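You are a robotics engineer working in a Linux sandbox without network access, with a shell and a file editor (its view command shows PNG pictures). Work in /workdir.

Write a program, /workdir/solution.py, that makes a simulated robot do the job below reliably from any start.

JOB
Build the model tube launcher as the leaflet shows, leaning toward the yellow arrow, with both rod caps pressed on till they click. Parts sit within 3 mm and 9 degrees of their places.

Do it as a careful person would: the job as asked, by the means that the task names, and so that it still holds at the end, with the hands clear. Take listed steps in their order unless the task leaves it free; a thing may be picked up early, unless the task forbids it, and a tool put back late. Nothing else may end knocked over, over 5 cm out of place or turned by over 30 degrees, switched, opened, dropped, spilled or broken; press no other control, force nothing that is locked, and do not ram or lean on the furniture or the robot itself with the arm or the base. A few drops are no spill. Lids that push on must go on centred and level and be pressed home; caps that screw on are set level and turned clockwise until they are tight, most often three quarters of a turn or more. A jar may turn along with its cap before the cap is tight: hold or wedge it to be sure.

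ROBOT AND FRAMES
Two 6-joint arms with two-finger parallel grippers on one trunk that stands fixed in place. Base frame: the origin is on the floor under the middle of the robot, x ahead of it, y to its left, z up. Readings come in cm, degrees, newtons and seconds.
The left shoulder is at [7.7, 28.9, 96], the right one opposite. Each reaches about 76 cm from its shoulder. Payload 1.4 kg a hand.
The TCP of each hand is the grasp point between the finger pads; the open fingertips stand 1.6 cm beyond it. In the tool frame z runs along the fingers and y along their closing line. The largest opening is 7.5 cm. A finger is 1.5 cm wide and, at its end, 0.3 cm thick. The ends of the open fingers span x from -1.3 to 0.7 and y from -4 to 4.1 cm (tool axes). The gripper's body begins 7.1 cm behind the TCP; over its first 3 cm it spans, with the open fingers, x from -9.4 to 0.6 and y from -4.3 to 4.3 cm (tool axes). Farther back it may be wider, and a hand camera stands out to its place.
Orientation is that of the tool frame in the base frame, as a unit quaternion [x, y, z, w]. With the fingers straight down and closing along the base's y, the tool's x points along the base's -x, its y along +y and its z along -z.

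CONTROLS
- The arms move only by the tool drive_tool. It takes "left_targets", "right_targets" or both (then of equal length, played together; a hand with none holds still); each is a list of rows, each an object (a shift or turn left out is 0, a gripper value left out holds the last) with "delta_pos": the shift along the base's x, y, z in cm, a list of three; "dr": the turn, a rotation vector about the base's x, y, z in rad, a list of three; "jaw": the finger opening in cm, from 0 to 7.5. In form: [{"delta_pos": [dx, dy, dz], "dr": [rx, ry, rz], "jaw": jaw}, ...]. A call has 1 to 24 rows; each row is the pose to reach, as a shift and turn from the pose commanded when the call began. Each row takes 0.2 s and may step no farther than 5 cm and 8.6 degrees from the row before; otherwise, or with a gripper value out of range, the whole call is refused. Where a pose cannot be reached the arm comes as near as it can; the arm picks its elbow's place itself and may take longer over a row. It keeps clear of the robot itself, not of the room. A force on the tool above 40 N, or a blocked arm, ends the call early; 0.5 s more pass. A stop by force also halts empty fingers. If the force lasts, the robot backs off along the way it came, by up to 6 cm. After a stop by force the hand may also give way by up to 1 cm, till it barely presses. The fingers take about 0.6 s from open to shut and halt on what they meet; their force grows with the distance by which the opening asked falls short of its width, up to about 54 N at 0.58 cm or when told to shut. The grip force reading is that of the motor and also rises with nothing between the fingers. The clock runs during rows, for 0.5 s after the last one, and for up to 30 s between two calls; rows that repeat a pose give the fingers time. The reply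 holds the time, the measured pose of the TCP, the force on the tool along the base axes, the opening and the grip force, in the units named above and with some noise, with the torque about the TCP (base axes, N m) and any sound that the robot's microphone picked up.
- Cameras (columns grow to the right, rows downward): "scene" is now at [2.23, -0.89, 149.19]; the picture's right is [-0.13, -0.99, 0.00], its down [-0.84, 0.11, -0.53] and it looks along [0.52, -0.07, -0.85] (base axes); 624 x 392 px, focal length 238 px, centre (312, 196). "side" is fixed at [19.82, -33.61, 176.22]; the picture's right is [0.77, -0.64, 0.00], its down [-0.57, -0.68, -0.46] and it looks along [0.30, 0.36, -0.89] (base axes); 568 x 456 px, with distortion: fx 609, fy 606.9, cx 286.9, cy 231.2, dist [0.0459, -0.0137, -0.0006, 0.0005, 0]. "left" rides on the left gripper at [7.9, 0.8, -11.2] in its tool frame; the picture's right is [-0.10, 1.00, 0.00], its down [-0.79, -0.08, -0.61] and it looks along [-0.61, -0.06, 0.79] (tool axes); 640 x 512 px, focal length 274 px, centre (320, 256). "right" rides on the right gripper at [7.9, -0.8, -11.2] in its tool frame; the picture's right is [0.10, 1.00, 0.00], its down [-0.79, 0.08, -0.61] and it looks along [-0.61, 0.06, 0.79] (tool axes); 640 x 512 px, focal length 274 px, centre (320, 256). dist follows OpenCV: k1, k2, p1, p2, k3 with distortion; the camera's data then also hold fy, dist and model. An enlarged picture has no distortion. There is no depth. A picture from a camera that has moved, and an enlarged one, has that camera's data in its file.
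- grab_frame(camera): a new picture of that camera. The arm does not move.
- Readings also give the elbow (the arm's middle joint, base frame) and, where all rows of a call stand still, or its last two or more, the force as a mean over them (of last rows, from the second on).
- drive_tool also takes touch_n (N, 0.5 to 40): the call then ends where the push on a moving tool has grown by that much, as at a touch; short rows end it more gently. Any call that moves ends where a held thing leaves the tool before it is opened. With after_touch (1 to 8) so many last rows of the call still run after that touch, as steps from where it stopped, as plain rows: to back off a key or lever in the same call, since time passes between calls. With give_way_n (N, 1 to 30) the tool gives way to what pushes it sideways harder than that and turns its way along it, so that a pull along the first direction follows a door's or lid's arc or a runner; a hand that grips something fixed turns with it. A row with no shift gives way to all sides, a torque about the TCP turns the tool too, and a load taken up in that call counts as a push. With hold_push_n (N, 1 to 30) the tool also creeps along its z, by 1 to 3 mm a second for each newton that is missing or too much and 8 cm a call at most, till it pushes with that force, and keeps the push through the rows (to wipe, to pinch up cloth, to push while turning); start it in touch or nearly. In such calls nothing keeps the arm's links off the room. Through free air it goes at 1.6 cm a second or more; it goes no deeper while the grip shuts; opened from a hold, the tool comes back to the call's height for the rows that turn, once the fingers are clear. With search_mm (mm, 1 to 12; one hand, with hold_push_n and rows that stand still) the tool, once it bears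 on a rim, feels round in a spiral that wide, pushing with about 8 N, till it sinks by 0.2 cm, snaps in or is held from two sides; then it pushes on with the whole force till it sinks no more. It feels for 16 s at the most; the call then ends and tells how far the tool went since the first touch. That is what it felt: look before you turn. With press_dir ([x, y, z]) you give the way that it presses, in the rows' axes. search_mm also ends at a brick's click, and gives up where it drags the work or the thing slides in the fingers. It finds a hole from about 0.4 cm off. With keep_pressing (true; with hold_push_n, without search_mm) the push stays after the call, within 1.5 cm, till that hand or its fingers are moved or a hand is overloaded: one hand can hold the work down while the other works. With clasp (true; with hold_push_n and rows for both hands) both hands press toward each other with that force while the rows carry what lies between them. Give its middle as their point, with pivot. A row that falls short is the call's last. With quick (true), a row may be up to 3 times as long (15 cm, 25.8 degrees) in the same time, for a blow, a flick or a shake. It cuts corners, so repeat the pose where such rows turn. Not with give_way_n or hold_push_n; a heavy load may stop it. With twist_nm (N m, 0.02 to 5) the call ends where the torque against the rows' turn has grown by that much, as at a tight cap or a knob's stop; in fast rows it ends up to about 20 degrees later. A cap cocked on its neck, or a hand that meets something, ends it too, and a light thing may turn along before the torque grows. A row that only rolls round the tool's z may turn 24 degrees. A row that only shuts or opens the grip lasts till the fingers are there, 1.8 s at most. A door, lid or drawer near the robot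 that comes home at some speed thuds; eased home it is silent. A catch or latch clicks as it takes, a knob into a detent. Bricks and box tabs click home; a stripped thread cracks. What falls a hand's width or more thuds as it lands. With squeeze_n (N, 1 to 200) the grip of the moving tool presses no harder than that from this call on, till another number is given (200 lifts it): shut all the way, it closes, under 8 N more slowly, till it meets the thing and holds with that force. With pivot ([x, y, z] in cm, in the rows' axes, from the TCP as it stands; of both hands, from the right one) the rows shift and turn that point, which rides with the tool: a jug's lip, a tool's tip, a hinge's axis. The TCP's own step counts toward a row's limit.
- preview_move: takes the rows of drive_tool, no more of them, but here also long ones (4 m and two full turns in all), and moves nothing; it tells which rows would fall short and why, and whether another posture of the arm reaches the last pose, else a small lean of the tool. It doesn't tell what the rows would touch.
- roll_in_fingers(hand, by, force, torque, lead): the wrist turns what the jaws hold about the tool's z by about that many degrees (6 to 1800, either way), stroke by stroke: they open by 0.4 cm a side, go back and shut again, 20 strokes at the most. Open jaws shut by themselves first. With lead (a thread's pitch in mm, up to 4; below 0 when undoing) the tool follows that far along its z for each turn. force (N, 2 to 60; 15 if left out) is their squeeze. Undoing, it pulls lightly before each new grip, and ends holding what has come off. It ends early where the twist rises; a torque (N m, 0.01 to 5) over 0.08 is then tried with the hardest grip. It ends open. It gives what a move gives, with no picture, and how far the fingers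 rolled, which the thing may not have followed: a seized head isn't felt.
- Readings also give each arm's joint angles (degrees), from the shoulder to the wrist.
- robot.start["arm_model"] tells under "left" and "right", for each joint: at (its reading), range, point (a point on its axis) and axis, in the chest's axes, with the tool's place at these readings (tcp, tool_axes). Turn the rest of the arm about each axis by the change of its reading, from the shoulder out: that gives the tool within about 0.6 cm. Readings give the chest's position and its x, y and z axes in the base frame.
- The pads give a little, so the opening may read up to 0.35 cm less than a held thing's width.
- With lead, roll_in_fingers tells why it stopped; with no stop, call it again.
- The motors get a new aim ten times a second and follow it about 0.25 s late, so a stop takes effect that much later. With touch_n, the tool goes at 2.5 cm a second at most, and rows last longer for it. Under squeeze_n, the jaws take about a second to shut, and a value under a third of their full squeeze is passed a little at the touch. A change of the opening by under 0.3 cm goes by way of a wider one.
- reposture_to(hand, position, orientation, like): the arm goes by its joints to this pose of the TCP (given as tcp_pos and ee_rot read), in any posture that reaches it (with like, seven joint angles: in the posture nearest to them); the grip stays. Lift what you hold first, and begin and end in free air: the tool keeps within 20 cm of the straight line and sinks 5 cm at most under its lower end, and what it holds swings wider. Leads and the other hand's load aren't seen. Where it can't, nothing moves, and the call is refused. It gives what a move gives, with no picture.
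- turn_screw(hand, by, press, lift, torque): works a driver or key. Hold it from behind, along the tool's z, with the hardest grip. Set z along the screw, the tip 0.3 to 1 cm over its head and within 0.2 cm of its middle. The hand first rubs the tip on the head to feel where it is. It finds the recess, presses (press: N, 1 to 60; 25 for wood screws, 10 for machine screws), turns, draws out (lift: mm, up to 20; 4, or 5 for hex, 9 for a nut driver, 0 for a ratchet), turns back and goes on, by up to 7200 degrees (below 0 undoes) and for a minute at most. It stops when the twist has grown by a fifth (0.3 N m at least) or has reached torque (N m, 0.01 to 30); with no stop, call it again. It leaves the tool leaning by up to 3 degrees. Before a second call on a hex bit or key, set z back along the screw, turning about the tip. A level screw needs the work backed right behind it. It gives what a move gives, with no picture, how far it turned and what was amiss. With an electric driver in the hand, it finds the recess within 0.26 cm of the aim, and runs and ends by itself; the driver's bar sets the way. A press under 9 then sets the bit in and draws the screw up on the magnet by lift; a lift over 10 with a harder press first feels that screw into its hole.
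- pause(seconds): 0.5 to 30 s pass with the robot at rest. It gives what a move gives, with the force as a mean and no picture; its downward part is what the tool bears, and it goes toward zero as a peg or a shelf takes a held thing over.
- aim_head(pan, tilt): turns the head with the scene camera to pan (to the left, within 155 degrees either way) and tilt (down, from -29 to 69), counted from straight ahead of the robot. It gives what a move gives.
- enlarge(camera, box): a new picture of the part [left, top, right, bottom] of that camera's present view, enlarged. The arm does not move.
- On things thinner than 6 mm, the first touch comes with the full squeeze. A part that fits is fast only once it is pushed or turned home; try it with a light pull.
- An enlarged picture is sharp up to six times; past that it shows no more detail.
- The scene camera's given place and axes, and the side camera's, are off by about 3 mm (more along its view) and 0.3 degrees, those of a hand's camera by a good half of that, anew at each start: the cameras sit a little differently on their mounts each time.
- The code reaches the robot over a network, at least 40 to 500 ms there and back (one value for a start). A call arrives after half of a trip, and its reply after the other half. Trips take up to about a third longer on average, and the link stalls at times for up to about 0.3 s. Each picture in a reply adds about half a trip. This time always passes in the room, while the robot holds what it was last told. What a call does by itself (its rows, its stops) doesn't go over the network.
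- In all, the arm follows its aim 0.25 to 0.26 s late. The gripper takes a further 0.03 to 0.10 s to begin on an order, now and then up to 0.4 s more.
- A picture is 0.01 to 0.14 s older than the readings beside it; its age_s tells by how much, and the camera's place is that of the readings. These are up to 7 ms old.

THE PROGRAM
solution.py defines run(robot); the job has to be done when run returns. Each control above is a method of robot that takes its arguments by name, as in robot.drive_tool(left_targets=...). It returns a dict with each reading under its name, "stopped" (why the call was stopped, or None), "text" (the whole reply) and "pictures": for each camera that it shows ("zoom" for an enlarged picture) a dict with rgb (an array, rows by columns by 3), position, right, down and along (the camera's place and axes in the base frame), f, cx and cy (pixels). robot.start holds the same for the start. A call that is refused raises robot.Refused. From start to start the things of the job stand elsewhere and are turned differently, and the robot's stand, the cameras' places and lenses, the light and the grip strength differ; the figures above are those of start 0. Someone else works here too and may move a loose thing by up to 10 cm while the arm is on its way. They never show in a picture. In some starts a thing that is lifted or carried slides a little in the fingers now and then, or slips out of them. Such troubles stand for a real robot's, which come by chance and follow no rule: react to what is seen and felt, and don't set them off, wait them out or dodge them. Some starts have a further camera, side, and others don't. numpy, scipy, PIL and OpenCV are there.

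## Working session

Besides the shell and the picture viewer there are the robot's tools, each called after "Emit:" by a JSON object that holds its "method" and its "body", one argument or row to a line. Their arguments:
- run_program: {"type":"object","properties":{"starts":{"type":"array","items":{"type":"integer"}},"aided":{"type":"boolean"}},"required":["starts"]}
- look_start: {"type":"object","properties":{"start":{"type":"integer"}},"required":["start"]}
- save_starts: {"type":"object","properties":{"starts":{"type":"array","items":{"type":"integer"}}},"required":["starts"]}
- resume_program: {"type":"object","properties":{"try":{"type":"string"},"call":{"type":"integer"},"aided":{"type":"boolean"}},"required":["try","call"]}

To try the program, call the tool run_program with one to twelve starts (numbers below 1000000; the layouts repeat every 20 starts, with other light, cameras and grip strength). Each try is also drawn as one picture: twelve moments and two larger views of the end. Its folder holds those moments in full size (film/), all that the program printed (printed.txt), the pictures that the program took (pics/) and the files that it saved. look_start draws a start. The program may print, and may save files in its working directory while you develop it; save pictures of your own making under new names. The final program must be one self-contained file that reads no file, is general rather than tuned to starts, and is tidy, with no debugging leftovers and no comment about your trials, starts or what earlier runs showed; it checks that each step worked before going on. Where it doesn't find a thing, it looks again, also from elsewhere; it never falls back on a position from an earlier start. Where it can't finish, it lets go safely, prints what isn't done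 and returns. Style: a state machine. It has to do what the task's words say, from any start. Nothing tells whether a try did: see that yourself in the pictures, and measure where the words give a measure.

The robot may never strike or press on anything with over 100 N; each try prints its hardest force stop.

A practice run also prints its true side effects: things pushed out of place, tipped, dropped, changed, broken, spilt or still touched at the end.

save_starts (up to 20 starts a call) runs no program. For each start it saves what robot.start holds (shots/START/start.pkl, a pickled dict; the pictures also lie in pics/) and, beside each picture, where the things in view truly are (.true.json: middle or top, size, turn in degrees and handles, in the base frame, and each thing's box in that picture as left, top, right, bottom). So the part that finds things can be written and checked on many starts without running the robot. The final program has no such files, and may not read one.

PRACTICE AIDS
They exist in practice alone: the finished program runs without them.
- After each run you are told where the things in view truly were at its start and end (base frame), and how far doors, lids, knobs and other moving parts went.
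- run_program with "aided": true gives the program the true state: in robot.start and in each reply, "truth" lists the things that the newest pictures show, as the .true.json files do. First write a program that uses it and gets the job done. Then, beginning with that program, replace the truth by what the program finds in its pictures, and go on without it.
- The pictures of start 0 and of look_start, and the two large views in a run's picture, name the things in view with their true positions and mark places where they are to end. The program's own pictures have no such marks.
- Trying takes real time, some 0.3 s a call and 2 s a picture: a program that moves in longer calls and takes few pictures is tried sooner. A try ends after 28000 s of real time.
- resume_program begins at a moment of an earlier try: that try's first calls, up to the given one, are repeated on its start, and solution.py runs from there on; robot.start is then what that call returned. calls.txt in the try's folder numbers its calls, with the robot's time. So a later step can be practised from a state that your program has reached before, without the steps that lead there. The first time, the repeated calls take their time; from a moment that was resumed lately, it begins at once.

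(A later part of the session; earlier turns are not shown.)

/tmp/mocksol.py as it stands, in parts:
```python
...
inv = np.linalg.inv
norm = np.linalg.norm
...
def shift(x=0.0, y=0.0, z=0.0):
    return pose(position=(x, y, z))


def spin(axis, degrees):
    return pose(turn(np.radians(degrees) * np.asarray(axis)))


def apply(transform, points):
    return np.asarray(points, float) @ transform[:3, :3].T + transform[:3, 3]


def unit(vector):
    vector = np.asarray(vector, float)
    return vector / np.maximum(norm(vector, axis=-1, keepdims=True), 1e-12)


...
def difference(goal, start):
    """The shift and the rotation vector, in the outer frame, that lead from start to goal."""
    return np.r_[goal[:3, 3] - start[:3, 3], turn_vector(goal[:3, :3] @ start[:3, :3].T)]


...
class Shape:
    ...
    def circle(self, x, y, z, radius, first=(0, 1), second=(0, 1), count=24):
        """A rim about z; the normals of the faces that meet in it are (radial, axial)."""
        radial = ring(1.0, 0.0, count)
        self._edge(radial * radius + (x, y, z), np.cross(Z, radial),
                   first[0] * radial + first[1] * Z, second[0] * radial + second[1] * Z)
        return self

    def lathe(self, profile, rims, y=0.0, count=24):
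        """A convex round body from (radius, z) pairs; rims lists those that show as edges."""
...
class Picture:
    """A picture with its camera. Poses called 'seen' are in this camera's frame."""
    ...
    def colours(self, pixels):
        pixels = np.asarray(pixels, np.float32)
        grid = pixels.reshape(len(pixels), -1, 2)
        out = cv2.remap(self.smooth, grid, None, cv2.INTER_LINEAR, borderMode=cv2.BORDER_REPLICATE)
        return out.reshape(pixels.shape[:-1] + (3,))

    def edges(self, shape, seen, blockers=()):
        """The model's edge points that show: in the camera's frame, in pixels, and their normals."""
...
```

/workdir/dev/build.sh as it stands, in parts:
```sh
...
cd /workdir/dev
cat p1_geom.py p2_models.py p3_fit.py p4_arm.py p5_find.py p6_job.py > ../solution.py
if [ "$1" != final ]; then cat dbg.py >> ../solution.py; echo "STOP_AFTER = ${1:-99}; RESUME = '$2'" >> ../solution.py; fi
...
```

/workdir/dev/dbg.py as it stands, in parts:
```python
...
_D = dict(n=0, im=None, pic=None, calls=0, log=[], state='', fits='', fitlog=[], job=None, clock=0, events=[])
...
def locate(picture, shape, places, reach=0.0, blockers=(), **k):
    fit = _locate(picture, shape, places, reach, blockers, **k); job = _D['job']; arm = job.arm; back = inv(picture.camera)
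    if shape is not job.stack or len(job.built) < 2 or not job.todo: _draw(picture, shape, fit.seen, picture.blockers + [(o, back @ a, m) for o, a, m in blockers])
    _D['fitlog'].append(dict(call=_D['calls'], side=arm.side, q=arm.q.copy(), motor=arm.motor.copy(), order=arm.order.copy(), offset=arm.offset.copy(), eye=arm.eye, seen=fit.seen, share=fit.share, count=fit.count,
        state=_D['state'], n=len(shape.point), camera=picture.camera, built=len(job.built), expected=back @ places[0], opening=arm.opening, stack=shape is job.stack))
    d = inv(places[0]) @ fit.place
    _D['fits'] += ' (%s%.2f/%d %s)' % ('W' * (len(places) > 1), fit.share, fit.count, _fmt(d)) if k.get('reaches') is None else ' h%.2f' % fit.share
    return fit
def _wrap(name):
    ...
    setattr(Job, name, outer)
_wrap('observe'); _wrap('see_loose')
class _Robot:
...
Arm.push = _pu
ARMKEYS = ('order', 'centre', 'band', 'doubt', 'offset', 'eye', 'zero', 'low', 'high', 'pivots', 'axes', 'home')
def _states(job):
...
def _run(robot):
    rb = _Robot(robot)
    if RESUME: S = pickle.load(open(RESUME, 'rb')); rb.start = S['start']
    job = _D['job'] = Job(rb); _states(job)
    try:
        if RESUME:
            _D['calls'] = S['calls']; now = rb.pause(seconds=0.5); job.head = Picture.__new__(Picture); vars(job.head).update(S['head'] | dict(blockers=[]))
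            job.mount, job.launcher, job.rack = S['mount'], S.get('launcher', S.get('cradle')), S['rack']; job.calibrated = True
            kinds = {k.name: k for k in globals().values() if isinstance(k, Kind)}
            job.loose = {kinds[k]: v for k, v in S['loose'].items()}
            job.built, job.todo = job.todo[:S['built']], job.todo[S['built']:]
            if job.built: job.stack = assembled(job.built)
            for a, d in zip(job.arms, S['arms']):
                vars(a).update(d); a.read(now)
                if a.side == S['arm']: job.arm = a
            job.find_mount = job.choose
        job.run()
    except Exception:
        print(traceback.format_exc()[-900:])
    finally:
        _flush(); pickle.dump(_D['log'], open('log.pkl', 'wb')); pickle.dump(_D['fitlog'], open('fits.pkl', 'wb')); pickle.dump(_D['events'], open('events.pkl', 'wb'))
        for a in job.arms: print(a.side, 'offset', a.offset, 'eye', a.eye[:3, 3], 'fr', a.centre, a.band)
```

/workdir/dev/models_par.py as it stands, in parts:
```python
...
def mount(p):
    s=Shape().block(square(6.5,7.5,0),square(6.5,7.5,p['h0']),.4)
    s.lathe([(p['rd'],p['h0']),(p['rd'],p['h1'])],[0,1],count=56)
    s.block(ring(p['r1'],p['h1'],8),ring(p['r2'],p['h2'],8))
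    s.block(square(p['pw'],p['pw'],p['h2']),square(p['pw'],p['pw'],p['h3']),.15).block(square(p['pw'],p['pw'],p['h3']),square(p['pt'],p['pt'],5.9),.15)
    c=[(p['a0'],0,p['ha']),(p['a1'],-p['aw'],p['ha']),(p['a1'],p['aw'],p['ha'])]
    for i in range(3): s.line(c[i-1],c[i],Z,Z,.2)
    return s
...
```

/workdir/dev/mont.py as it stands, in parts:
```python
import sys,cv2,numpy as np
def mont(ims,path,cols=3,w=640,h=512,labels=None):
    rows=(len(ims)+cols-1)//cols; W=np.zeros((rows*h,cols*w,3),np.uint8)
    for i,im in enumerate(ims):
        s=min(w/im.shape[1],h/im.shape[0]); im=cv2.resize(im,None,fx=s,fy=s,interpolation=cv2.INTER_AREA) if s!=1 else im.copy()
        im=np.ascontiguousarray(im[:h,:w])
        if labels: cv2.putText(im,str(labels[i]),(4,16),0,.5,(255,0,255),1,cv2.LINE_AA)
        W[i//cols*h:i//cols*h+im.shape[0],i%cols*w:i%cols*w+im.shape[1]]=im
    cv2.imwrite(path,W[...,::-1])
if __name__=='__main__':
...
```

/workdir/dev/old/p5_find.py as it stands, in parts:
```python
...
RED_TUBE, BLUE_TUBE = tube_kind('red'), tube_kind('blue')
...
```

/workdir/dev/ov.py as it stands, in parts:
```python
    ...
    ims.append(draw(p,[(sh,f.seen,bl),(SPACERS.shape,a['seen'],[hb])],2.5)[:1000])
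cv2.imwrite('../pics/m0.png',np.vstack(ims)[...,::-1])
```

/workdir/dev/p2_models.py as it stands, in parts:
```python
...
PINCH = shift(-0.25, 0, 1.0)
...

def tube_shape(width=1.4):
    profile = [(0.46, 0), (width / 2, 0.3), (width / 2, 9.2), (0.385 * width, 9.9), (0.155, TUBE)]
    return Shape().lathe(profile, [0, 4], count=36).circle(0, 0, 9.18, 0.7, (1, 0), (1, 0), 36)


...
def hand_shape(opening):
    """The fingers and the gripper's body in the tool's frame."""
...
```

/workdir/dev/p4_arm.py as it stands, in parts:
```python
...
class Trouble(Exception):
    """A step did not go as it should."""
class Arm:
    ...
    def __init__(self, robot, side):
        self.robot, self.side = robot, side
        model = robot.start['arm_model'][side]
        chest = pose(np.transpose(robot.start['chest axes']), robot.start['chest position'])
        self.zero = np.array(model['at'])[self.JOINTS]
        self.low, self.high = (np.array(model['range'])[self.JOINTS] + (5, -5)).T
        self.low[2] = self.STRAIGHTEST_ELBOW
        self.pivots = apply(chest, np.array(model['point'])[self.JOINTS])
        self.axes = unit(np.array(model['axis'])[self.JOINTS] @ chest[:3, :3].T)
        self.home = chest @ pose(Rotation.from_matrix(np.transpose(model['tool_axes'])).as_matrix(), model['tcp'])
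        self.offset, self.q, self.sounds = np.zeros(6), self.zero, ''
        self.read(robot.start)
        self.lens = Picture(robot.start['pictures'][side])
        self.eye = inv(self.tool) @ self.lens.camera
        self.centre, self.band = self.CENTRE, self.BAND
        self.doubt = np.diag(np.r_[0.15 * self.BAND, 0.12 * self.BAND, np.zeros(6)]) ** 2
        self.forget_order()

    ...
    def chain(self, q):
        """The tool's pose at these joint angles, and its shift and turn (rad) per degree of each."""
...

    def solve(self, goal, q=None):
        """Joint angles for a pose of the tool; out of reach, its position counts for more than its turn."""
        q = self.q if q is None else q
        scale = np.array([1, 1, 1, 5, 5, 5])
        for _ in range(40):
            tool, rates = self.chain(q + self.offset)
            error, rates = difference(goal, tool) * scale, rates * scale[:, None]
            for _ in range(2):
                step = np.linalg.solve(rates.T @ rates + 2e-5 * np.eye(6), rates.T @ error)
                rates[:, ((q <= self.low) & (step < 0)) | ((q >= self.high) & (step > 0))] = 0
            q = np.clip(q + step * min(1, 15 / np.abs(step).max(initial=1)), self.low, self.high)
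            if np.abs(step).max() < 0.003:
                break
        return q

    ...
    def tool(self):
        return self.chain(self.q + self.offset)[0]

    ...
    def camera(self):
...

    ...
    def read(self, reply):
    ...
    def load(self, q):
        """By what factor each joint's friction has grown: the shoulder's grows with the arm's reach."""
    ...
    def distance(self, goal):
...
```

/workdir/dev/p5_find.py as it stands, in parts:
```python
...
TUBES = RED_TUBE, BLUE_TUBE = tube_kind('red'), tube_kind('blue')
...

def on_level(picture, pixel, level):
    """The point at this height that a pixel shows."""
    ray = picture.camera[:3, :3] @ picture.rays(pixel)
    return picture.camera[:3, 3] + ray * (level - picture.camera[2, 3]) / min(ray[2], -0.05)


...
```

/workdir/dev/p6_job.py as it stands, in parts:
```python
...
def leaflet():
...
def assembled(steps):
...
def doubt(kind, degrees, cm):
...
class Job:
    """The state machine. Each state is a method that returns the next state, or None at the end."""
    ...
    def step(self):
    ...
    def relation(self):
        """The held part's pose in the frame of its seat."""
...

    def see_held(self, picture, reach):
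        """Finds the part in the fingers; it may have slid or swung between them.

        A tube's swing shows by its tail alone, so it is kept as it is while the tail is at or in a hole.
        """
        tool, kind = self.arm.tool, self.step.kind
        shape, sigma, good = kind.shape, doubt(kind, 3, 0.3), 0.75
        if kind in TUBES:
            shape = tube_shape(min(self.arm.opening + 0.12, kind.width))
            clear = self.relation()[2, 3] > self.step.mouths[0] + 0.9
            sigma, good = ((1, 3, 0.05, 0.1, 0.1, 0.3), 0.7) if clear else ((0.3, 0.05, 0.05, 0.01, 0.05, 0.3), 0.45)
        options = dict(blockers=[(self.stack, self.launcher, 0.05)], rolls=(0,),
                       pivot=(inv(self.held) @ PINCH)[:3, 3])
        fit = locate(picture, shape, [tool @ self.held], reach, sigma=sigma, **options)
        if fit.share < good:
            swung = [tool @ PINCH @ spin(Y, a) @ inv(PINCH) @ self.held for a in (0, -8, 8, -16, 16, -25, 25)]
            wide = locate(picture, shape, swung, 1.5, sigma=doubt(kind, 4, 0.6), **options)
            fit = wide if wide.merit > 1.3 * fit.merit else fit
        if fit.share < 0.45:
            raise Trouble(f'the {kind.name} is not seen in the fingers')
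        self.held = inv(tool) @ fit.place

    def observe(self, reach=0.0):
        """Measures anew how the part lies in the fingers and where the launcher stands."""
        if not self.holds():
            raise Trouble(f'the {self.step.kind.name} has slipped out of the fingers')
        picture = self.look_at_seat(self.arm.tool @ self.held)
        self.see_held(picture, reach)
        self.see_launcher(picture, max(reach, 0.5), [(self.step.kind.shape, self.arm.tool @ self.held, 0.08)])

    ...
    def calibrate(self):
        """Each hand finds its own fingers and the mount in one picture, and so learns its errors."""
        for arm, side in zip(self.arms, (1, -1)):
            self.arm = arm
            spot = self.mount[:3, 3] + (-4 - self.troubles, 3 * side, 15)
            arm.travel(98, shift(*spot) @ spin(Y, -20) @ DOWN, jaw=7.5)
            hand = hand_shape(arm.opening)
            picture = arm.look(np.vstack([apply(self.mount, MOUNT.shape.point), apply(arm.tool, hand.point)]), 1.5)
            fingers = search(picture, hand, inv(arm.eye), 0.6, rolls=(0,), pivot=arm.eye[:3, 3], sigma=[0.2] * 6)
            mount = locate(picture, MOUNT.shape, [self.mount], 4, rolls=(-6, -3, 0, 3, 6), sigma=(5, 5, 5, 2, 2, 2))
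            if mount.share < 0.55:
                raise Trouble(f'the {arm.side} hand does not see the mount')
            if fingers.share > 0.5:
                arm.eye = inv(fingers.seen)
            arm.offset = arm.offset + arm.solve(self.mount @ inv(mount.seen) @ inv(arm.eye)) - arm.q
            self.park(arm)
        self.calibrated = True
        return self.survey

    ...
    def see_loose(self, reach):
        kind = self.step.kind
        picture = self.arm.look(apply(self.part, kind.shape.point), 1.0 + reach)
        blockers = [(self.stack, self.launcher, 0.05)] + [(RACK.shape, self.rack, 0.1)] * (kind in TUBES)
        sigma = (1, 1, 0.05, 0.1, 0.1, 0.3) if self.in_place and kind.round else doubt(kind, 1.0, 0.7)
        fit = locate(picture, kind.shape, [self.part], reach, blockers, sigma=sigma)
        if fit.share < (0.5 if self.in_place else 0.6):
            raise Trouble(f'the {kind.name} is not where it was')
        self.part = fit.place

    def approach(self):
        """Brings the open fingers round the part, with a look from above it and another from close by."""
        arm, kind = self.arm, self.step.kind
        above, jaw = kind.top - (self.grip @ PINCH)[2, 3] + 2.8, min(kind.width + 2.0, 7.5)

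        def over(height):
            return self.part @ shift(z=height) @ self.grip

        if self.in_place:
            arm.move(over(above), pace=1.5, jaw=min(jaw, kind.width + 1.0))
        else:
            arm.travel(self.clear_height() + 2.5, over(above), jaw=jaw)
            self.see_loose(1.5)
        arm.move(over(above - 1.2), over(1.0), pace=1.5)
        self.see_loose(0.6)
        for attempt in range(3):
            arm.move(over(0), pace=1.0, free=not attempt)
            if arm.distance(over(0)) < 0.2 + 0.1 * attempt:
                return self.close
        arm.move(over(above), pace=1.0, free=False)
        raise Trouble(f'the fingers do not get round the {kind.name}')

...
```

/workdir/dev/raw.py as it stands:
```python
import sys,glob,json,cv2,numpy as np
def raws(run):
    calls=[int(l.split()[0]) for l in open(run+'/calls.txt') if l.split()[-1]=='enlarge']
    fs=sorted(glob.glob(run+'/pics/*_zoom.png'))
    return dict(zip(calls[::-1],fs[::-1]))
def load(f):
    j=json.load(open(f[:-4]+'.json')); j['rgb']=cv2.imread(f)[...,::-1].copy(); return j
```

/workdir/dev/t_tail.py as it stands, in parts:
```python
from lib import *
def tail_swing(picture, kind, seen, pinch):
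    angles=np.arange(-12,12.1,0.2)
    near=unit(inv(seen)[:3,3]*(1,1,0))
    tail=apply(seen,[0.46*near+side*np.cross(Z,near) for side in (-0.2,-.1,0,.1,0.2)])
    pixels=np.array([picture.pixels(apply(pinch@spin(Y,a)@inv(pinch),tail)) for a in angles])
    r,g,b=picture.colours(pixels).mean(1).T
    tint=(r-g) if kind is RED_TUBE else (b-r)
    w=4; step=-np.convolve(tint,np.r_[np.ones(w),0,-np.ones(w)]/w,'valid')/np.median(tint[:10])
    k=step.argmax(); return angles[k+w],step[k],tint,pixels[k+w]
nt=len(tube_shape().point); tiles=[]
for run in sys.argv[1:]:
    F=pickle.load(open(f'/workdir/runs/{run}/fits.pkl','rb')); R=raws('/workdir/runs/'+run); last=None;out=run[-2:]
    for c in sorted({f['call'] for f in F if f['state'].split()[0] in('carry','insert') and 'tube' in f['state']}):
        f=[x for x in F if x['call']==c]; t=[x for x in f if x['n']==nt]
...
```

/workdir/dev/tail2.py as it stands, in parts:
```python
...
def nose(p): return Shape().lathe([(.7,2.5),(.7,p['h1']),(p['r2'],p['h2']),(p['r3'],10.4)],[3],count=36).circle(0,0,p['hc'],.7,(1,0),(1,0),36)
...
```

```bash
cd /workdir/dev; mkdir -p old/v18; cp p?_*.py dbg.py old/v18/; python3 - <<'E'
import re
def sub(f,a,b,n=1):
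    s=open(f).read(); assert s.count(a)>=1,(f,a); assert n==0 or s.count(a)==n,(f,a,s.count(a)); open(f,'w').write(s.replace(a,b))
A='p4_arm.py'
sub(A,"self.offset, self.q, self.sounds = np.zeros(6), self.zero, ''","self.offset, self.origin, self.q, self.sounds = np.zeros(6), np.zeros(3), self.zero, ''")
sub(A,"self.chain(q + self.offset)","self.actual(q)",0)
sub(A,"self.chain(self.q + self.offset)","self.actual(self.q)",0)
sub(A,"""    def solve(self, goal, q=None):""","""    def actual(self, q):
        \"\"\"As chain, but allowing for the errors of the readings.\"\"\"
        tool, rates = self.chain(q + self.offset)
        return shift(*self.origin) @ tool, rates

    def correct(self, tool):
        \"\"\"Learns from the tool's true pose: its turn is put down to the wrist, the rest to a shift.\"\"\"
        for _ in range(4):
            believed, rates = self.actual(self.q)
            self.offset[3:] += np.linalg.solve(rates[3:, 3:], difference(tool, believed)[3:])
        self.origin += difference(tool, self.tool)[:3]

    def solve(self, goal, q=None):""")
J='p6_job.py'
sub(J,"arm.offset = arm.offset + arm.solve(self.mount @ inv(mount.seen) @ inv(arm.eye)) - arm.q","arm.correct(self.mount @ inv(mount.seen) @ inv(arm.eye))")
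sub(J,"""        if fit.share < (0.5 if self.in_place else 0.6):
""","""        if fit.share < 0.75 and not self.in_place:
            around = [shift(*way) @ self.part for way in np.vstack([np.eye(3), -np.eye(3)])]
            wide = locate(picture, kind.shape, around, 1.5, blockers, sigma=doubt(kind, 1.5, 1.0))
            fit = wide if wide.share > max(fit.share, 0.75) else fit
        if fit.share < (0.5 if self.in_place else 0.6):
""")
sub(J,"if arm.distance(over(0)) < 0.2 + 0.1 * attempt:","if arm.distance(over(0)) < 0.3 + 0.15 * attempt:")
s=open(J).read()
a=s.index("    def see_held("); b=s.index("    def observe(")
s=s[:a]+'''    def see_held(self, picture, reach):
        """Finds the part in the fingers; it may have slid or swung between them."""
        tool, kind = self.arm.tool, self.step.kind
        shape, sigma, swings = kind.shape, doubt(kind, 3, 0.3), (0, -8, 8, -16, 16, -25, 25)
        if kind in TUBES:
            shape = tube_shape(min(self.arm.opening + 0.12, kind.width), rims=[4])
            sigma, swings = (0.5, 0.05, 0.05, 0.1 if reach else 0.02, 0.1, 0.3), (0,)
        options = dict(blockers=[(self.stack, self.launcher, 0.05)], rolls=(0,), sigma=sigma,
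                       pivot=(inv(self.held) @ PINCH)[:3, 3])
        fit = locate(picture, shape, [tool @ self.held], reach, **options)
        if fit.share < (0.9 if kind in TUBES else 0.75):
            places = [tool @ PINCH @ spin(Y, a) @ inv(PINCH) @ self.held @ shift(z=z)
                      for a in swings for z in (0.4, 0, -0.4, -0.8, -1.2)]
            wide = locate(picture, shape, places, 0 if kind in TUBES else 0.8, **options)
            fit = wide if wide.merit > 1.15 * fit.merit else fit
        if fit.share < 0.45:
            raise Trouble(f'the {kind.name} is not seen in the fingers')
        self.held = inv(tool) @ fit.place
        if kind in TUBES and self.relation()[2, 3] > self.step.mouths[0] - 0.15:
            a = tail_swing(picture, kind, fit.seen, inv(self.arm.eye) @ PINCH)
            self.held = PINCH @ spin(Y, a) @ inv(PINCH) @ self.held

'''+s[b:]
open(J,'w').write(s)
sub('p2_models.py',"def tube_shape(width=1.4):","def tube_shape(width=1.4, rims=(0, 4)):")
sub('p2_models.py',"lathe(profile, [0, 4], count=36)","lathe(profile, rims, count=36)")
sub('p5_find.py',"def on_level(",'''def tail_swing(picture, kind, seen, pinch):
    """How far a held tube has swung about the pinch, told by where its colour ends at the tail."""
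    swings = np.arange(-14, 14.1, 0.2)
    near = unit(inv(seen)[:3, 3] * (1, 1, 0))
    tail = apply(seen, [0.46 * near + side * np.cross(Z, near) for side in np.linspace(-0.2, 0.2, 5)])
    pixels = [picture.pixels(apply(pinch @ spin(Y, a) @ inv(pinch), tail)) for a in swings]
    r, g, b = picture.colours(pixels).mean(1).T
    tint = r - g if kind is RED_TUBE else b - r
    drop = np.convolve(tint, np.repeat([-0.25, 0, 0.25], [4, 1, 4]), 'valid')
    return swings[4 + drop.argmax()] if drop.max() > max(0.2 * np.median(tint[:10]), 5) else 0.0


def on_level(''')
sub('dbg.py',"'offset', 'eye',","'offset', 'origin', 'eye',")
sub('dbg.py',"'offset', a.offset,","'offset', a.offset[3:], a.origin,")
sub('dbg.py',"_wrap('observe');","""_tail = tail_swing
def tail_swing(*a):
    r = _tail(*a); _D['fits'] += ' sw%.1f' % r; return r
_wrap('observe');""")
E
cat > t_held.py <<'E'
from lib import *
import types
nt=len(tube_shape().point); steps=leaflet(); res={}
for run in sys.argv[1:]:
    F=pickle.load(open(f'/workdir/runs/{run}/fits.pkl','rb')); R=raws('/workdir/runs/'+run); last=None;out=run[-2:]
    for c in sorted({f['call'] for f in F if f['state'].split()[0] in('carry','insert') and 'tube' in f['state']}):
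        f=[x for x in F if x['call']==c]; t=[x for x in f if x['n']==nt][0]; b=t['built']
        pic=Picture(load(R[c])); pic.camera=t['camera']; pic.blockers=[(hand_shape(t['opening']),inv(t['eye']),.12)]
        j=Job.__new__(Job); j.todo=steps[b:]; j.stack=assembled(steps[:b]); j.launcher=pic.camera@f[-1]['seen']@inv(steps[4].seat); j.seat=steps[b].seat
        j.arm=types.SimpleNamespace(tool=pic.camera@inv(t['eye']),eye=t['eye'],opening=t['opening'])
        if b!=last: held=inv(steps[b].kind.grips[0]); out+=' | '+steps[b].kind.name[0]
        j.held=held; j.see_held(pic,1.2 if b!=last else 0); d=inv(held)@j.held; held=j.held
        out+=' %.1f/%.1f'%(d[0,3]*10,d[2,3]*10) if b==last else ' [%.1f/%.1f]'%(d[0,3]*10,d[2,3]*10)
        last=b
        for dz in (.25,.5,.9):
            j.held=held@shift(z=dz)
            try: j.see_held(pic,0); e=norm((inv(held)@j.held)[:3,3])*10
            except Trouble: e=99
            res.setdefault(dz,[]).append(e)
    print(out)
for k,v in res.items(): print(k,np.percentile(v,[50,90,97,100]),np.mean(np.array(v)>1.5))
E
python3 t_held.py 018_start{18,21,22,26}
```

```text
Traceback (most recent call last):
  File "/workdir/dev/t_held.py", line 12, in <module>
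    j.held=held; j.see_held(pic,1.2 if b!=last else 0); d=inv(held)@j.held; held=j.held
                 ~~~~~~~~~~^^^^^^^^^^^^^^^^^^^^^^^^^^^
  File "<string>", line 979, in see_held
lib.Trouble: the blue tube is not seen in the fingers
```

```bash
cd /workdir/dev; diff <(cat old/v18/p[1-6]_*.py) <(cat p[1-6]_*.py) | grep -c '^[<>]'; grep -n "def actual\|def correct\|def tail_swing\|rims=" p[1-6]_*.py; python3 - <<'E'
s=open('t_held.py').read()
s=s.replace("        j.held=held; j.see_held(pic,1.2 if b!=last else 0); d=inv(held)@j.held; held=j.held\n","""        j.held=held
        try: j.see_held(pic,1.2 if b!=last else 0)
        except Trouble: out+=' LOST#%d(h%.0f,was %.2f)'%(c,j.relation()[2,3]*10,t['share'])
        d=inv(held)@j.held; held=j.held
""")
open('t_held.py','w').write(s)
E
python3 t_held.py 018_start{18,21,22,26}
```

```text
74
p2_models.py:50:def tube_shape(width=1.4, rims=(0, 4)):
p4_arm.py:53:    def actual(self, q):
p4_arm.py:58:    def correct(self, tool):
p5_find.py:67:def tail_swing(picture, kind, seen, pinch):
p6_job.py:145:            shape = tube_shape(min(self.arm.opening + 0.12, kind.width), rims=[4])
18 | r [-1.0/-0.4] 0.2/0.1 -0.0/0.1 -0.0/0.0 -0.0/0.0 -0.0/0.1 -0.0/-0.1 | b [-1.2/1.0] -0.9/0.3 -0.0/-0.2 -0.0/0.1 -0.0/-0.0 -0.0/-0.0 -0.0/0.0 | r [0.1/0.3] 0.2/0.2 -0.0/0.0 -0.0/-0.0 -0.0/-0.0 -0.0/0.1 -0.0/-0.0 -0.0/-0.0 | b [-1.4/-1.0] -0.1/-0.1 -0.0/0.0 -0.0/0.1 -0.0/0.1 -0.0/-0.1 -0.0/-0.0 | r [1.0/-0.7] -0.0/0.0 -0.0/0.1 -0.0/0.0 -0.0/0.0 -0.0/-0.1 -0.0/-0.1 | b [1.3/0.1] -0.3/0.3 -0.0/-0.2 2.3/-2.3 -0.0/-12.0 -0.0/-3.8 9.5/4.5 -0.0/0.8 -0.0/-0.4 -0.3/0.5 -0.0/-7.5 LOST#364(h28,was 0.82) 0.0/-0.0 -0.0/0.4 -0.0/3.7 -0.0/-0.1 0.0/1.9 -0.0/1.4 -0.0/0.4 -0.0/-0.2 -0.0/-1.0 0.0/4.8 0.0/-3.4 0.0/4.0 0.0/-12.5
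21 | r [-1.5/-0.8] 0.3/-0.1 -0.0/0.1 -0.0/-0.0 -0.0/-0.0 -0.0/0.0 | b [-1.0/-0.9] 0.3/-0.0 -0.0/0.1 -0.0/0.0 -0.0/-0.0 -0.0/-0.1 | r [0.4/6.0] -0.3/0.2 0.5/-0.0 -0.3/0.0 -0.0/-0.0 -0.0/0.1 -0.0/-0.0 -0.0/-7.5 | b [-0.4/0.3] -0.0/-0.1 -0.0/0.1 -0.0/-0.1 -0.0/0.0 -0.0/-0.0 0.0/-0.0 | r [-0.3/0.2] -0.0/-0.0 -0.0/-0.0 -0.0/0.0 0.0/-0.0 0.0/-0.0 | b [-3.5/1.5] 0.2/-0.4 -0.0/0.1 -0.0/-0.0 -0.0/0.0 -0.0/-0.0
22 | r [-0.4/-0.2] 0.3/0.1 -0.6/0.1 -0.0/-0.1 -0.0/0.0 -0.0/-0.0 -0.0/-0.0 -0.0/0.1 | b [0.3/-1.1] -0.3/0.2 -0.0/-0.0 -0.0/-0.0 -0.0/0.1 -0.0/0.0 -0.0/-0.0 -0.0/-0.0 | r [0.3/-0.2] -0.6/0.1 -0.0/-0.1 -0.0/-0.0 -0.0/0.1 -0.0/0.0 0.0/-0.1 | b [-0.6/-0.8] -0.0/-0.0 0.3/-0.1 -0.0/0.1 -0.3/0.1 -0.0/-0.1 -0.0/0.0 -0.0/0.0 -0.0/0.0 -0.0/-0.1 -0.0/0.0 | r [-0.6/0.2] -0.3/0.0 -0.0/0.0 -0.0/-0.0 -0.0/0.0 -0.0/0.0 -0.0/0.0 -0.0/0.0 -0.0/-0.0 | b [-0.4/-0.8] -0.3/0.0 -0.0/0.0 -0.0/0.1 -0.0/-0.0 -0.0/0.0 -0.0/-0.1
26 | r [-1.8/0.5] 0.2/0.1 -0.3/0.1 0.5/-0.0 -0.0/0.0 -0.0/0.1 -0.0/-0.1 -0.0/-0.0 | b [0.5/2.9] -0.3/0.5 -0.0/-0.1 -0.0/-0.1 -0.0/0.0 -0.0/-0.0 | r [-1.2/0.1] 0.2/-0.1 -0.0/0.1 -0.0/-0.1 -0.0/0.1 -0.0/-0.0 -0.0/0.0 | b [-0.9/0.1] -0.1/0.1 -0.0/-0.2 -0.0/0.1 0.2/0.1 -0.6/-0.0 -0.0/-0.0 -0.0/-0.0 -0.0/-0.0 -0.0/-0.0 | r [-1.1/0.3] -0.0/-0.1 -0.0/-0.0 -0.0/-0.0 -0.0/0.0 -0.0/0.0 | b [-0.9/-0.1] -0.3/-0.0 -0.1/-0.0 -0.0/0.0 -0.1/-0.0 -0.1/0.0 -0.0/-0.0 -0.0/0.0
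0.25 [ 0.05  2.99  6.99 13.21] 0.1958762886597938
0.5 [ 0.05  4.88  7.41 99.  ] 0.15463917525773196
0.9 [ 0.05  4.38 11.67 99.  ] 0.14432989690721648
```

```bash
cd /workdir/dev; cat > t_held2.py <<'E'
from lib import *
nt=len(tube_shape().point); steps=leaflet(); tiles=[]
for run,cs in (('018_start18',(344,348,350)),('018_start21',(246,250)),('018_start22',(311,))):
    F=pickle.load(open(f'/workdir/runs/{run}/fits.pkl','rb')); R=raws('/workdir/runs/'+run)
    for c in cs:
        f=[x for x in F if x['call']==c]; t=[x for x in f if x['n']==nt][0]; b=t['built']
        pic=Picture(load(R[c])); bl=[(hand_shape(t['opening']),inv(t['eye']),.12)]
        u,v=pic.pixels(apply(t['seen'],(0,0,9)))
        im=np.ascontiguousarray(np.clip((pic.rgb/255)**.6*255,0,255).astype(np.uint8))
        im=cv2.copyMakeBorder(im,100,100,100,100,0)[int(v)+100-110:int(v)+100+70,int(u)+100-50:int(u)+100+50]
        im=cv2.resize(im,None,fx=3,fy=3,interpolation=cv2.INTER_CUBIC)
        sh=tube_shape(min(t['opening']+.12,1.4),[4]); px=pic.edges(sh,t['seen'],bl)[1]
        for x,y in (px-(int(u)-50,int(v)-110)+.5)*3: cv2.circle(im,(int(x),int(y)),1,(0,255,0),-1)
        tiles.append(im)
cv2.imwrite('../pics/m0.png',np.hstack(tiles)[...,::-1])
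E
python3 t_held2.py
```

```text
(no output)
```

View /workdir/pics/m0.png

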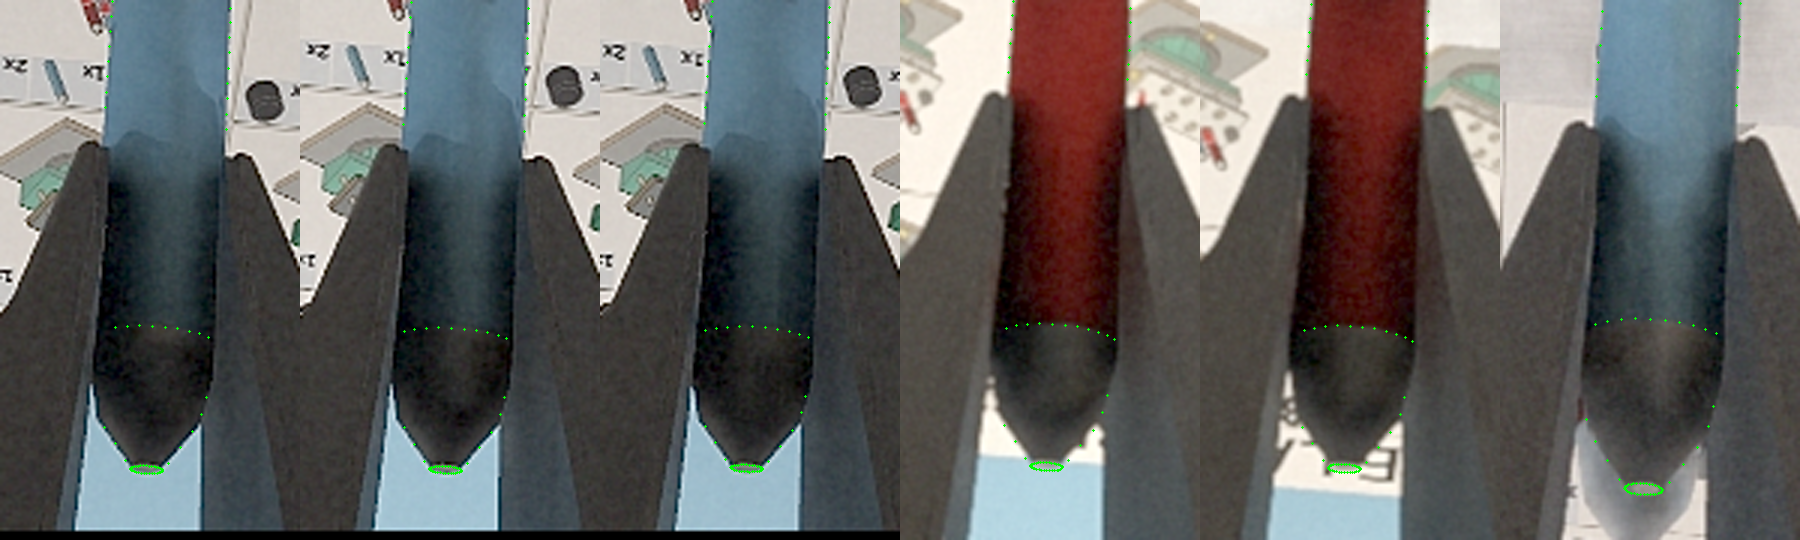

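```bash
cd /workdir/dev; cat > t_nose.py <<'E'
from lib import *
nt=len(tube_shape().point); steps=leaflet()
def nose_slide(picture, seen):
    slides=np.arange(-1.5,1.0,0.03)
    side=unit(np.cross(Z,inv(seen)[:3,3]))
    rim=np.linspace((0.52,9.95),(0.2,10.35),6)
    def colours(grow):
        points=np.array([r*way*side+z*Z for r,z in rim+grow*np.array([0.79,0.61]) for way in (-1,1)])
        return picture.colours(picture.pixels(apply(seen,points+slides[:,None,None]*Z)))
    inner,outer=colours(-0.05),colours(0.05)
    contrast=(norm(outer,axis=2)-norm(inner,axis=2))/(norm(outer,axis=2)+norm(inner,axis=2)+60)
    score=np.sqrt(contrast.clip(0,.4)).mean(1)
    k=score.argmax(); far=np.abs(slides-slides[k])>.2
    return slides[k],score[k],score[far].max()
if __name__=='__main__':
  A=[]
  for run in sys.argv[1:]:
    F=pickle.load(open(f'/workdir/runs/{run}/fits.pkl','rb')); R=raws('/workdir/runs/'+run); out=run[-2:]
    for c in sorted({f['call'] for f in F if f['state'].split()[0] in('carry','insert') and 'tube' in f['state']}):
        t=[x for x in F if x['call']==c and x['n']==nt][0]
        pic=Picture(load(R[c])); z,s,s2=nose_slide(pic,t['seen']); A.append((z,s,s2))
        if abs(z)>.12 or s-s2<.1: out+=' #%d %.1f %.2f %.2f;'%(c,z*10,s,s2)
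    print(out)
  print(len(A),np.percentile(A,[0,5,50,95,100],axis=0))
E
python3 t_nose.py 018_start{17,18,20,21,22,23,24,25,26}
```

```text
17 #292 -1.5 0.51 0.37; #294 -1.2 0.45 0.40; #314 -1.5 0.57 0.42; #318 -1.5 0.44 0.39; #341 -0.9 0.52 0.44; #343 -1.5 0.43 0.42;
18 #385 -1.5 0.61 0.38;
20 #202 -1.5 0.61 0.34; #206 -1.5 0.61 0.37; #212 -1.5 0.61 0.33; #214 -1.5 0.62 0.36; #290 -1.5 0.39 0.33;
21 #276 -1.2 0.42 0.37; #300 -1.5 0.45 0.38; #324 -0.9 0.43 0.42;
22 #313 -0.6 0.42 0.33;
23 #275 -1.5 0.61 0.32; #325 -0.9 0.42 0.32; #374 -0.9 0.45 0.37;
24
25 #259 -1.5 0.61 0.35; #318 -1.2 0.43 0.38; #336 -0.6 0.55 0.46; #342 -1.2 0.47 0.39; #360 -0.9 0.59 0.49; #364 -1.2 0.55 0.47; #366 -1.2 0.56 0.47; #368 -2.4 0.50 0.41;
26 #308 -0.9 0.44 0.34; #332 -0.9 0.46 0.38; #360 -0.9 0.46 0.39;
402 [[-0.24  0.39  0.26]
 [-0.12  0.48  0.31]
 [-0.09  0.6   0.38]
 [-0.06  0.62  0.45]
 [ 0.    0.63  0.49]]
```

```bash
cd /workdir/dev; python3 - <<'E'
def sub(f,a,b,n=1):
    s=open(f).read(); assert s.count(a)>=1,(f,a); assert n==0 or s.count(a)==n,(f,a,s.count(a)); open(f,'w').write(s.replace(a,b))
J='p6_job.py'
s=open(J).read()
a=s.index("    def see_held("); b=s.index("    def observe(")
s=s[:a]+'''    def fit_held(self, picture, shape, helds, reach, sigma):
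        return locate(picture, shape, [self.arm.tool @ held for held in helds], reach,
                      [(self.stack, self.launcher, 0.05)], rolls=(0,), sigma=sigma,
                      pivot=(inv(self.held) @ PINCH)[:3, 3])

    def see_held(self, picture, reach):
        """Finds the part in the fingers; it may have slid or swung between them."""
        kind = self.step.kind
        fit = self.fit_held(picture, kind.shape, [self.held], reach, doubt(kind, 3, 0.3))
        if fit.share < 0.75:
            helds = [swung(self.held, a) for a in (0, -8, 8, -16, 16, -25, 25)]
            wide = self.fit_held(picture, kind.shape, helds, 1.5, doubt(kind, 4, 0.6))
            fit = wide if wide.merit > 1.3 * fit.merit else fit
        if fit.share < 0.45:
            raise Trouble(f'the {kind.name} is not seen in the fingers')
        self.held = inv(self.arm.tool) @ fit.place

    def see_held_tube(self, picture, reach):
        """A tube's slide shows by its nose. Its swing shows by its tail alone, and not once that is in a hole."""
        arm, kind = self.arm, self.step.kind
        slide = nose_slide(picture, inv(arm.eye) @ self.held)
        held = self.held @ shift(z=slide if abs(slide) > 0.18 else 0)
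        shape = tube_shape(min(arm.opening + 0.12, kind.width), rims=[4])
        fit = self.fit_held(picture, shape, [held], 0, (0.5, 0.05, 0.05, 0.1 if reach else 0.02, 0.1, 0.1))
        if fit.share < 0.4:
            raise Trouble(f'the {kind.name} is not seen in the fingers')
        self.held = inv(arm.tool) @ fit.place
        if self.relation()[2, 3] > self.step.mouths[0] - 0.15:
            self.held = swung(self.held, tail_swing(picture, kind, self.held, arm.eye))

'''+s[b:]
open(J,'w').write(s)
sub(J,"        self.see_held(picture, reach)\n","        (self.see_held_tube if self.step.kind in TUBES else self.see_held)(picture, reach)\n")
F='p5_find.py'
s=open(F).read()
a=s.index("def tail_swing("); b=s.index("def on_level(")
s=s[:a]+'''def swung(held, degrees):
    """A part's pose in the tool's frame after it has swung between the finger pads."""
    return PINCH @ spin(Y, degrees) @ inv(PINCH) @ held


def nose_slide(picture, seen):
    """How far a tube has slid along its axis, told by the dark outline of its nose."""
    slides = np.arange(-1.5, 1.0, 0.03)
    side = unit(np.cross(Z, inv(seen)[:3, 3]))
    levels = []
    for grow in (-0.05, 0.05):
        flank = np.linspace((0.52, 9.86), (0.2, 10.26), 6) + grow * np.array([0.79, 0.61])
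        points = np.array([r * way * side + z * Z for r, z in flank for way in (-1, 1)])
        levels.append(norm(picture.colours(picture.pixels(apply(seen, points + slides[:, None, None] * Z))), axis=2))
    contrast = (levels[1] - levels[0]) / (levels[1] + levels[0] + 60)
    score = np.sqrt(contrast.clip(0, 0.4)).mean(1)
    return slides[score.argmax()] if score.max() > 0.3 else 0.0


def tail_swing(picture, kind, held, eye):
    """How far a held tube has swung between the pads, told by where its colour ends at the tail."""
    swings = np.arange(-14, 14.1, 0.2)
    near = unit((inv(held) @ eye)[:3, 3] * (1, 1, 0))
    tail = [0.46 * near + side * np.cross(Z, near) for side in np.linspace(-0.2, 0.2, 5)]
    r, g, b = picture.colours([picture.pixels(apply(inv(eye) @ swung(held, a), tail)) for a in swings]).mean(1).T
    tint = r - g if kind is RED_TUBE else b - r
    drop = np.convolve(tint, np.repeat([-0.25, 0, 0.25], [4, 1, 4]), 'valid')
    return swings[4 + drop.argmax()] if drop.max() > max(0.2 * np.median(tint[:10]), 5) else 0.0


'''+s[b:]
open(F,'w').write(s)
sub('t_held.py','j.see_held(','j.see_held_tube(',0)
sub('dbg.py',"_wrap('observe');","""_nose = nose_slide
def nose_slide(*a):
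    r = _nose(*a); _D['fits'] += ' sl%.1f' % (r * 10); return r
_wrap('observe');""")
E
python3 t_held.py 018_start{18,21,22,26} | sed 's/-0\.0/0/g; s/0\.0/0/g'
```

```text
18 | r [-1.1/-0.4] 0.5/0 0/0.1 0/0 0/0 0/0.1 0/0 | b [-1.1/0.9] -0.9/0.3 0/-0.1 0/0.1 0/0 0/0 0/0 | r [0.2/0.3] 0.3/0.2 0/0 0/0 0/0 0/0.1 0/0 0/0 | b [-1.4/-0.9] 0/-0.1 0/0 0/0.1 0/0.1 0/-0.1 0/0 | r [0.8/-0.6] 0/0 0/0.1 0/0.1 0/0 0/-0.1 0/-0.1 | b [1.3/0.1] -0.3/0.3 0/-0.1 0/-0.1 0/0.1 0/0.1 0/0 0/0.1 0.2/0 -0.3/0 0.2/-0.1 -0.3/0.1 0/0 0.2/-0.2 -0.3/0.4 0/-0.1 0/0 0.2/0 0/-0.1 0/0.1 0/-0.1 0/0.3 0/-0.2 0/-0.1
21 | r [-1.4/-0.7] 0/-0.1 0/0.1 0/0 0/0 0/0 | b [-1.1/-0.8] 0.3/-0.1 0/0.1 0/0 0/0 0/-0.1 | r [0.4/6.0] -0.3/0.2 0.5/0 0/0 0/0 0/0.1 0/0 0/0.1 | b [-0.3/0.2] 0/-0.1 0/0.1 0/-0.1 0/0 0/0 0/0 | r [-0.3/0.2] 0/0 0/0 0/0 0/0 0/0 | b [-3.4/1.4] 0.2/-0.4 0/0.1 0/0 0/0 0/0
22 | r [-0.4/-0.2] 0.3/0.1 -0.6/0.1 0/-0.1 0/0 0/0 0/0 0/0 | b [0.1/-0.9] -0.3/0.1 0.3/-0.1 0/0 0/0.1 0/0 0/0 0/0 | r [0.2/-0.2] -0.6/0.1 0/-0.1 0/0 0/0.1 0/0 0/-0.1 | b [-0.4/-0.7] -0.3/0 0.3/-0.1 0/0.1 -0.3/0.2 0/-0.1 0/0 0/0 0/0.1 0/-0.1 0/0 | r [-0.5/0.1] -0.3/0 0/0 0/0 0/0 0/0 0/0 0/0 0/0 | b [-0.5/-0.7] 0/0 0/0 0/0.1 0/0 0/0 0/-0.1
26 | r [-1.7/0.4] 0.2/0.1 -0.3/0.1 0.5/0 0/0 0/0.1 0/-0.1 0/0 | b [0.4/2.9] -0.3/0.5 0/-0.1 0/-0.1 0/0 0/0 | r [-1.2/0.1] 0.2/-0.1 0/0.1 0/-0.1 0/0.1 0/0 0/0 | b [-0.9/0.1] -0.1/0.1 0/-0.2 0/0.1 0.2/0.1 -0.6/0 0/0 0/0 0/0 0/0 | r [-1.0/0.3] 0/-0.1 0/0 0/0 0/0 0/0 | b [-1.0/-0.1] -0.3/0 -0.1/0 0/0 -0.1/0 -0.1/0 0/0 0/0
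0.25 [03 0.23 0.27 0.61] 0
0.5 [03 0.22 0.27 0.61] 0
0.9 [03 0.24 0.29 0.61] 0
```

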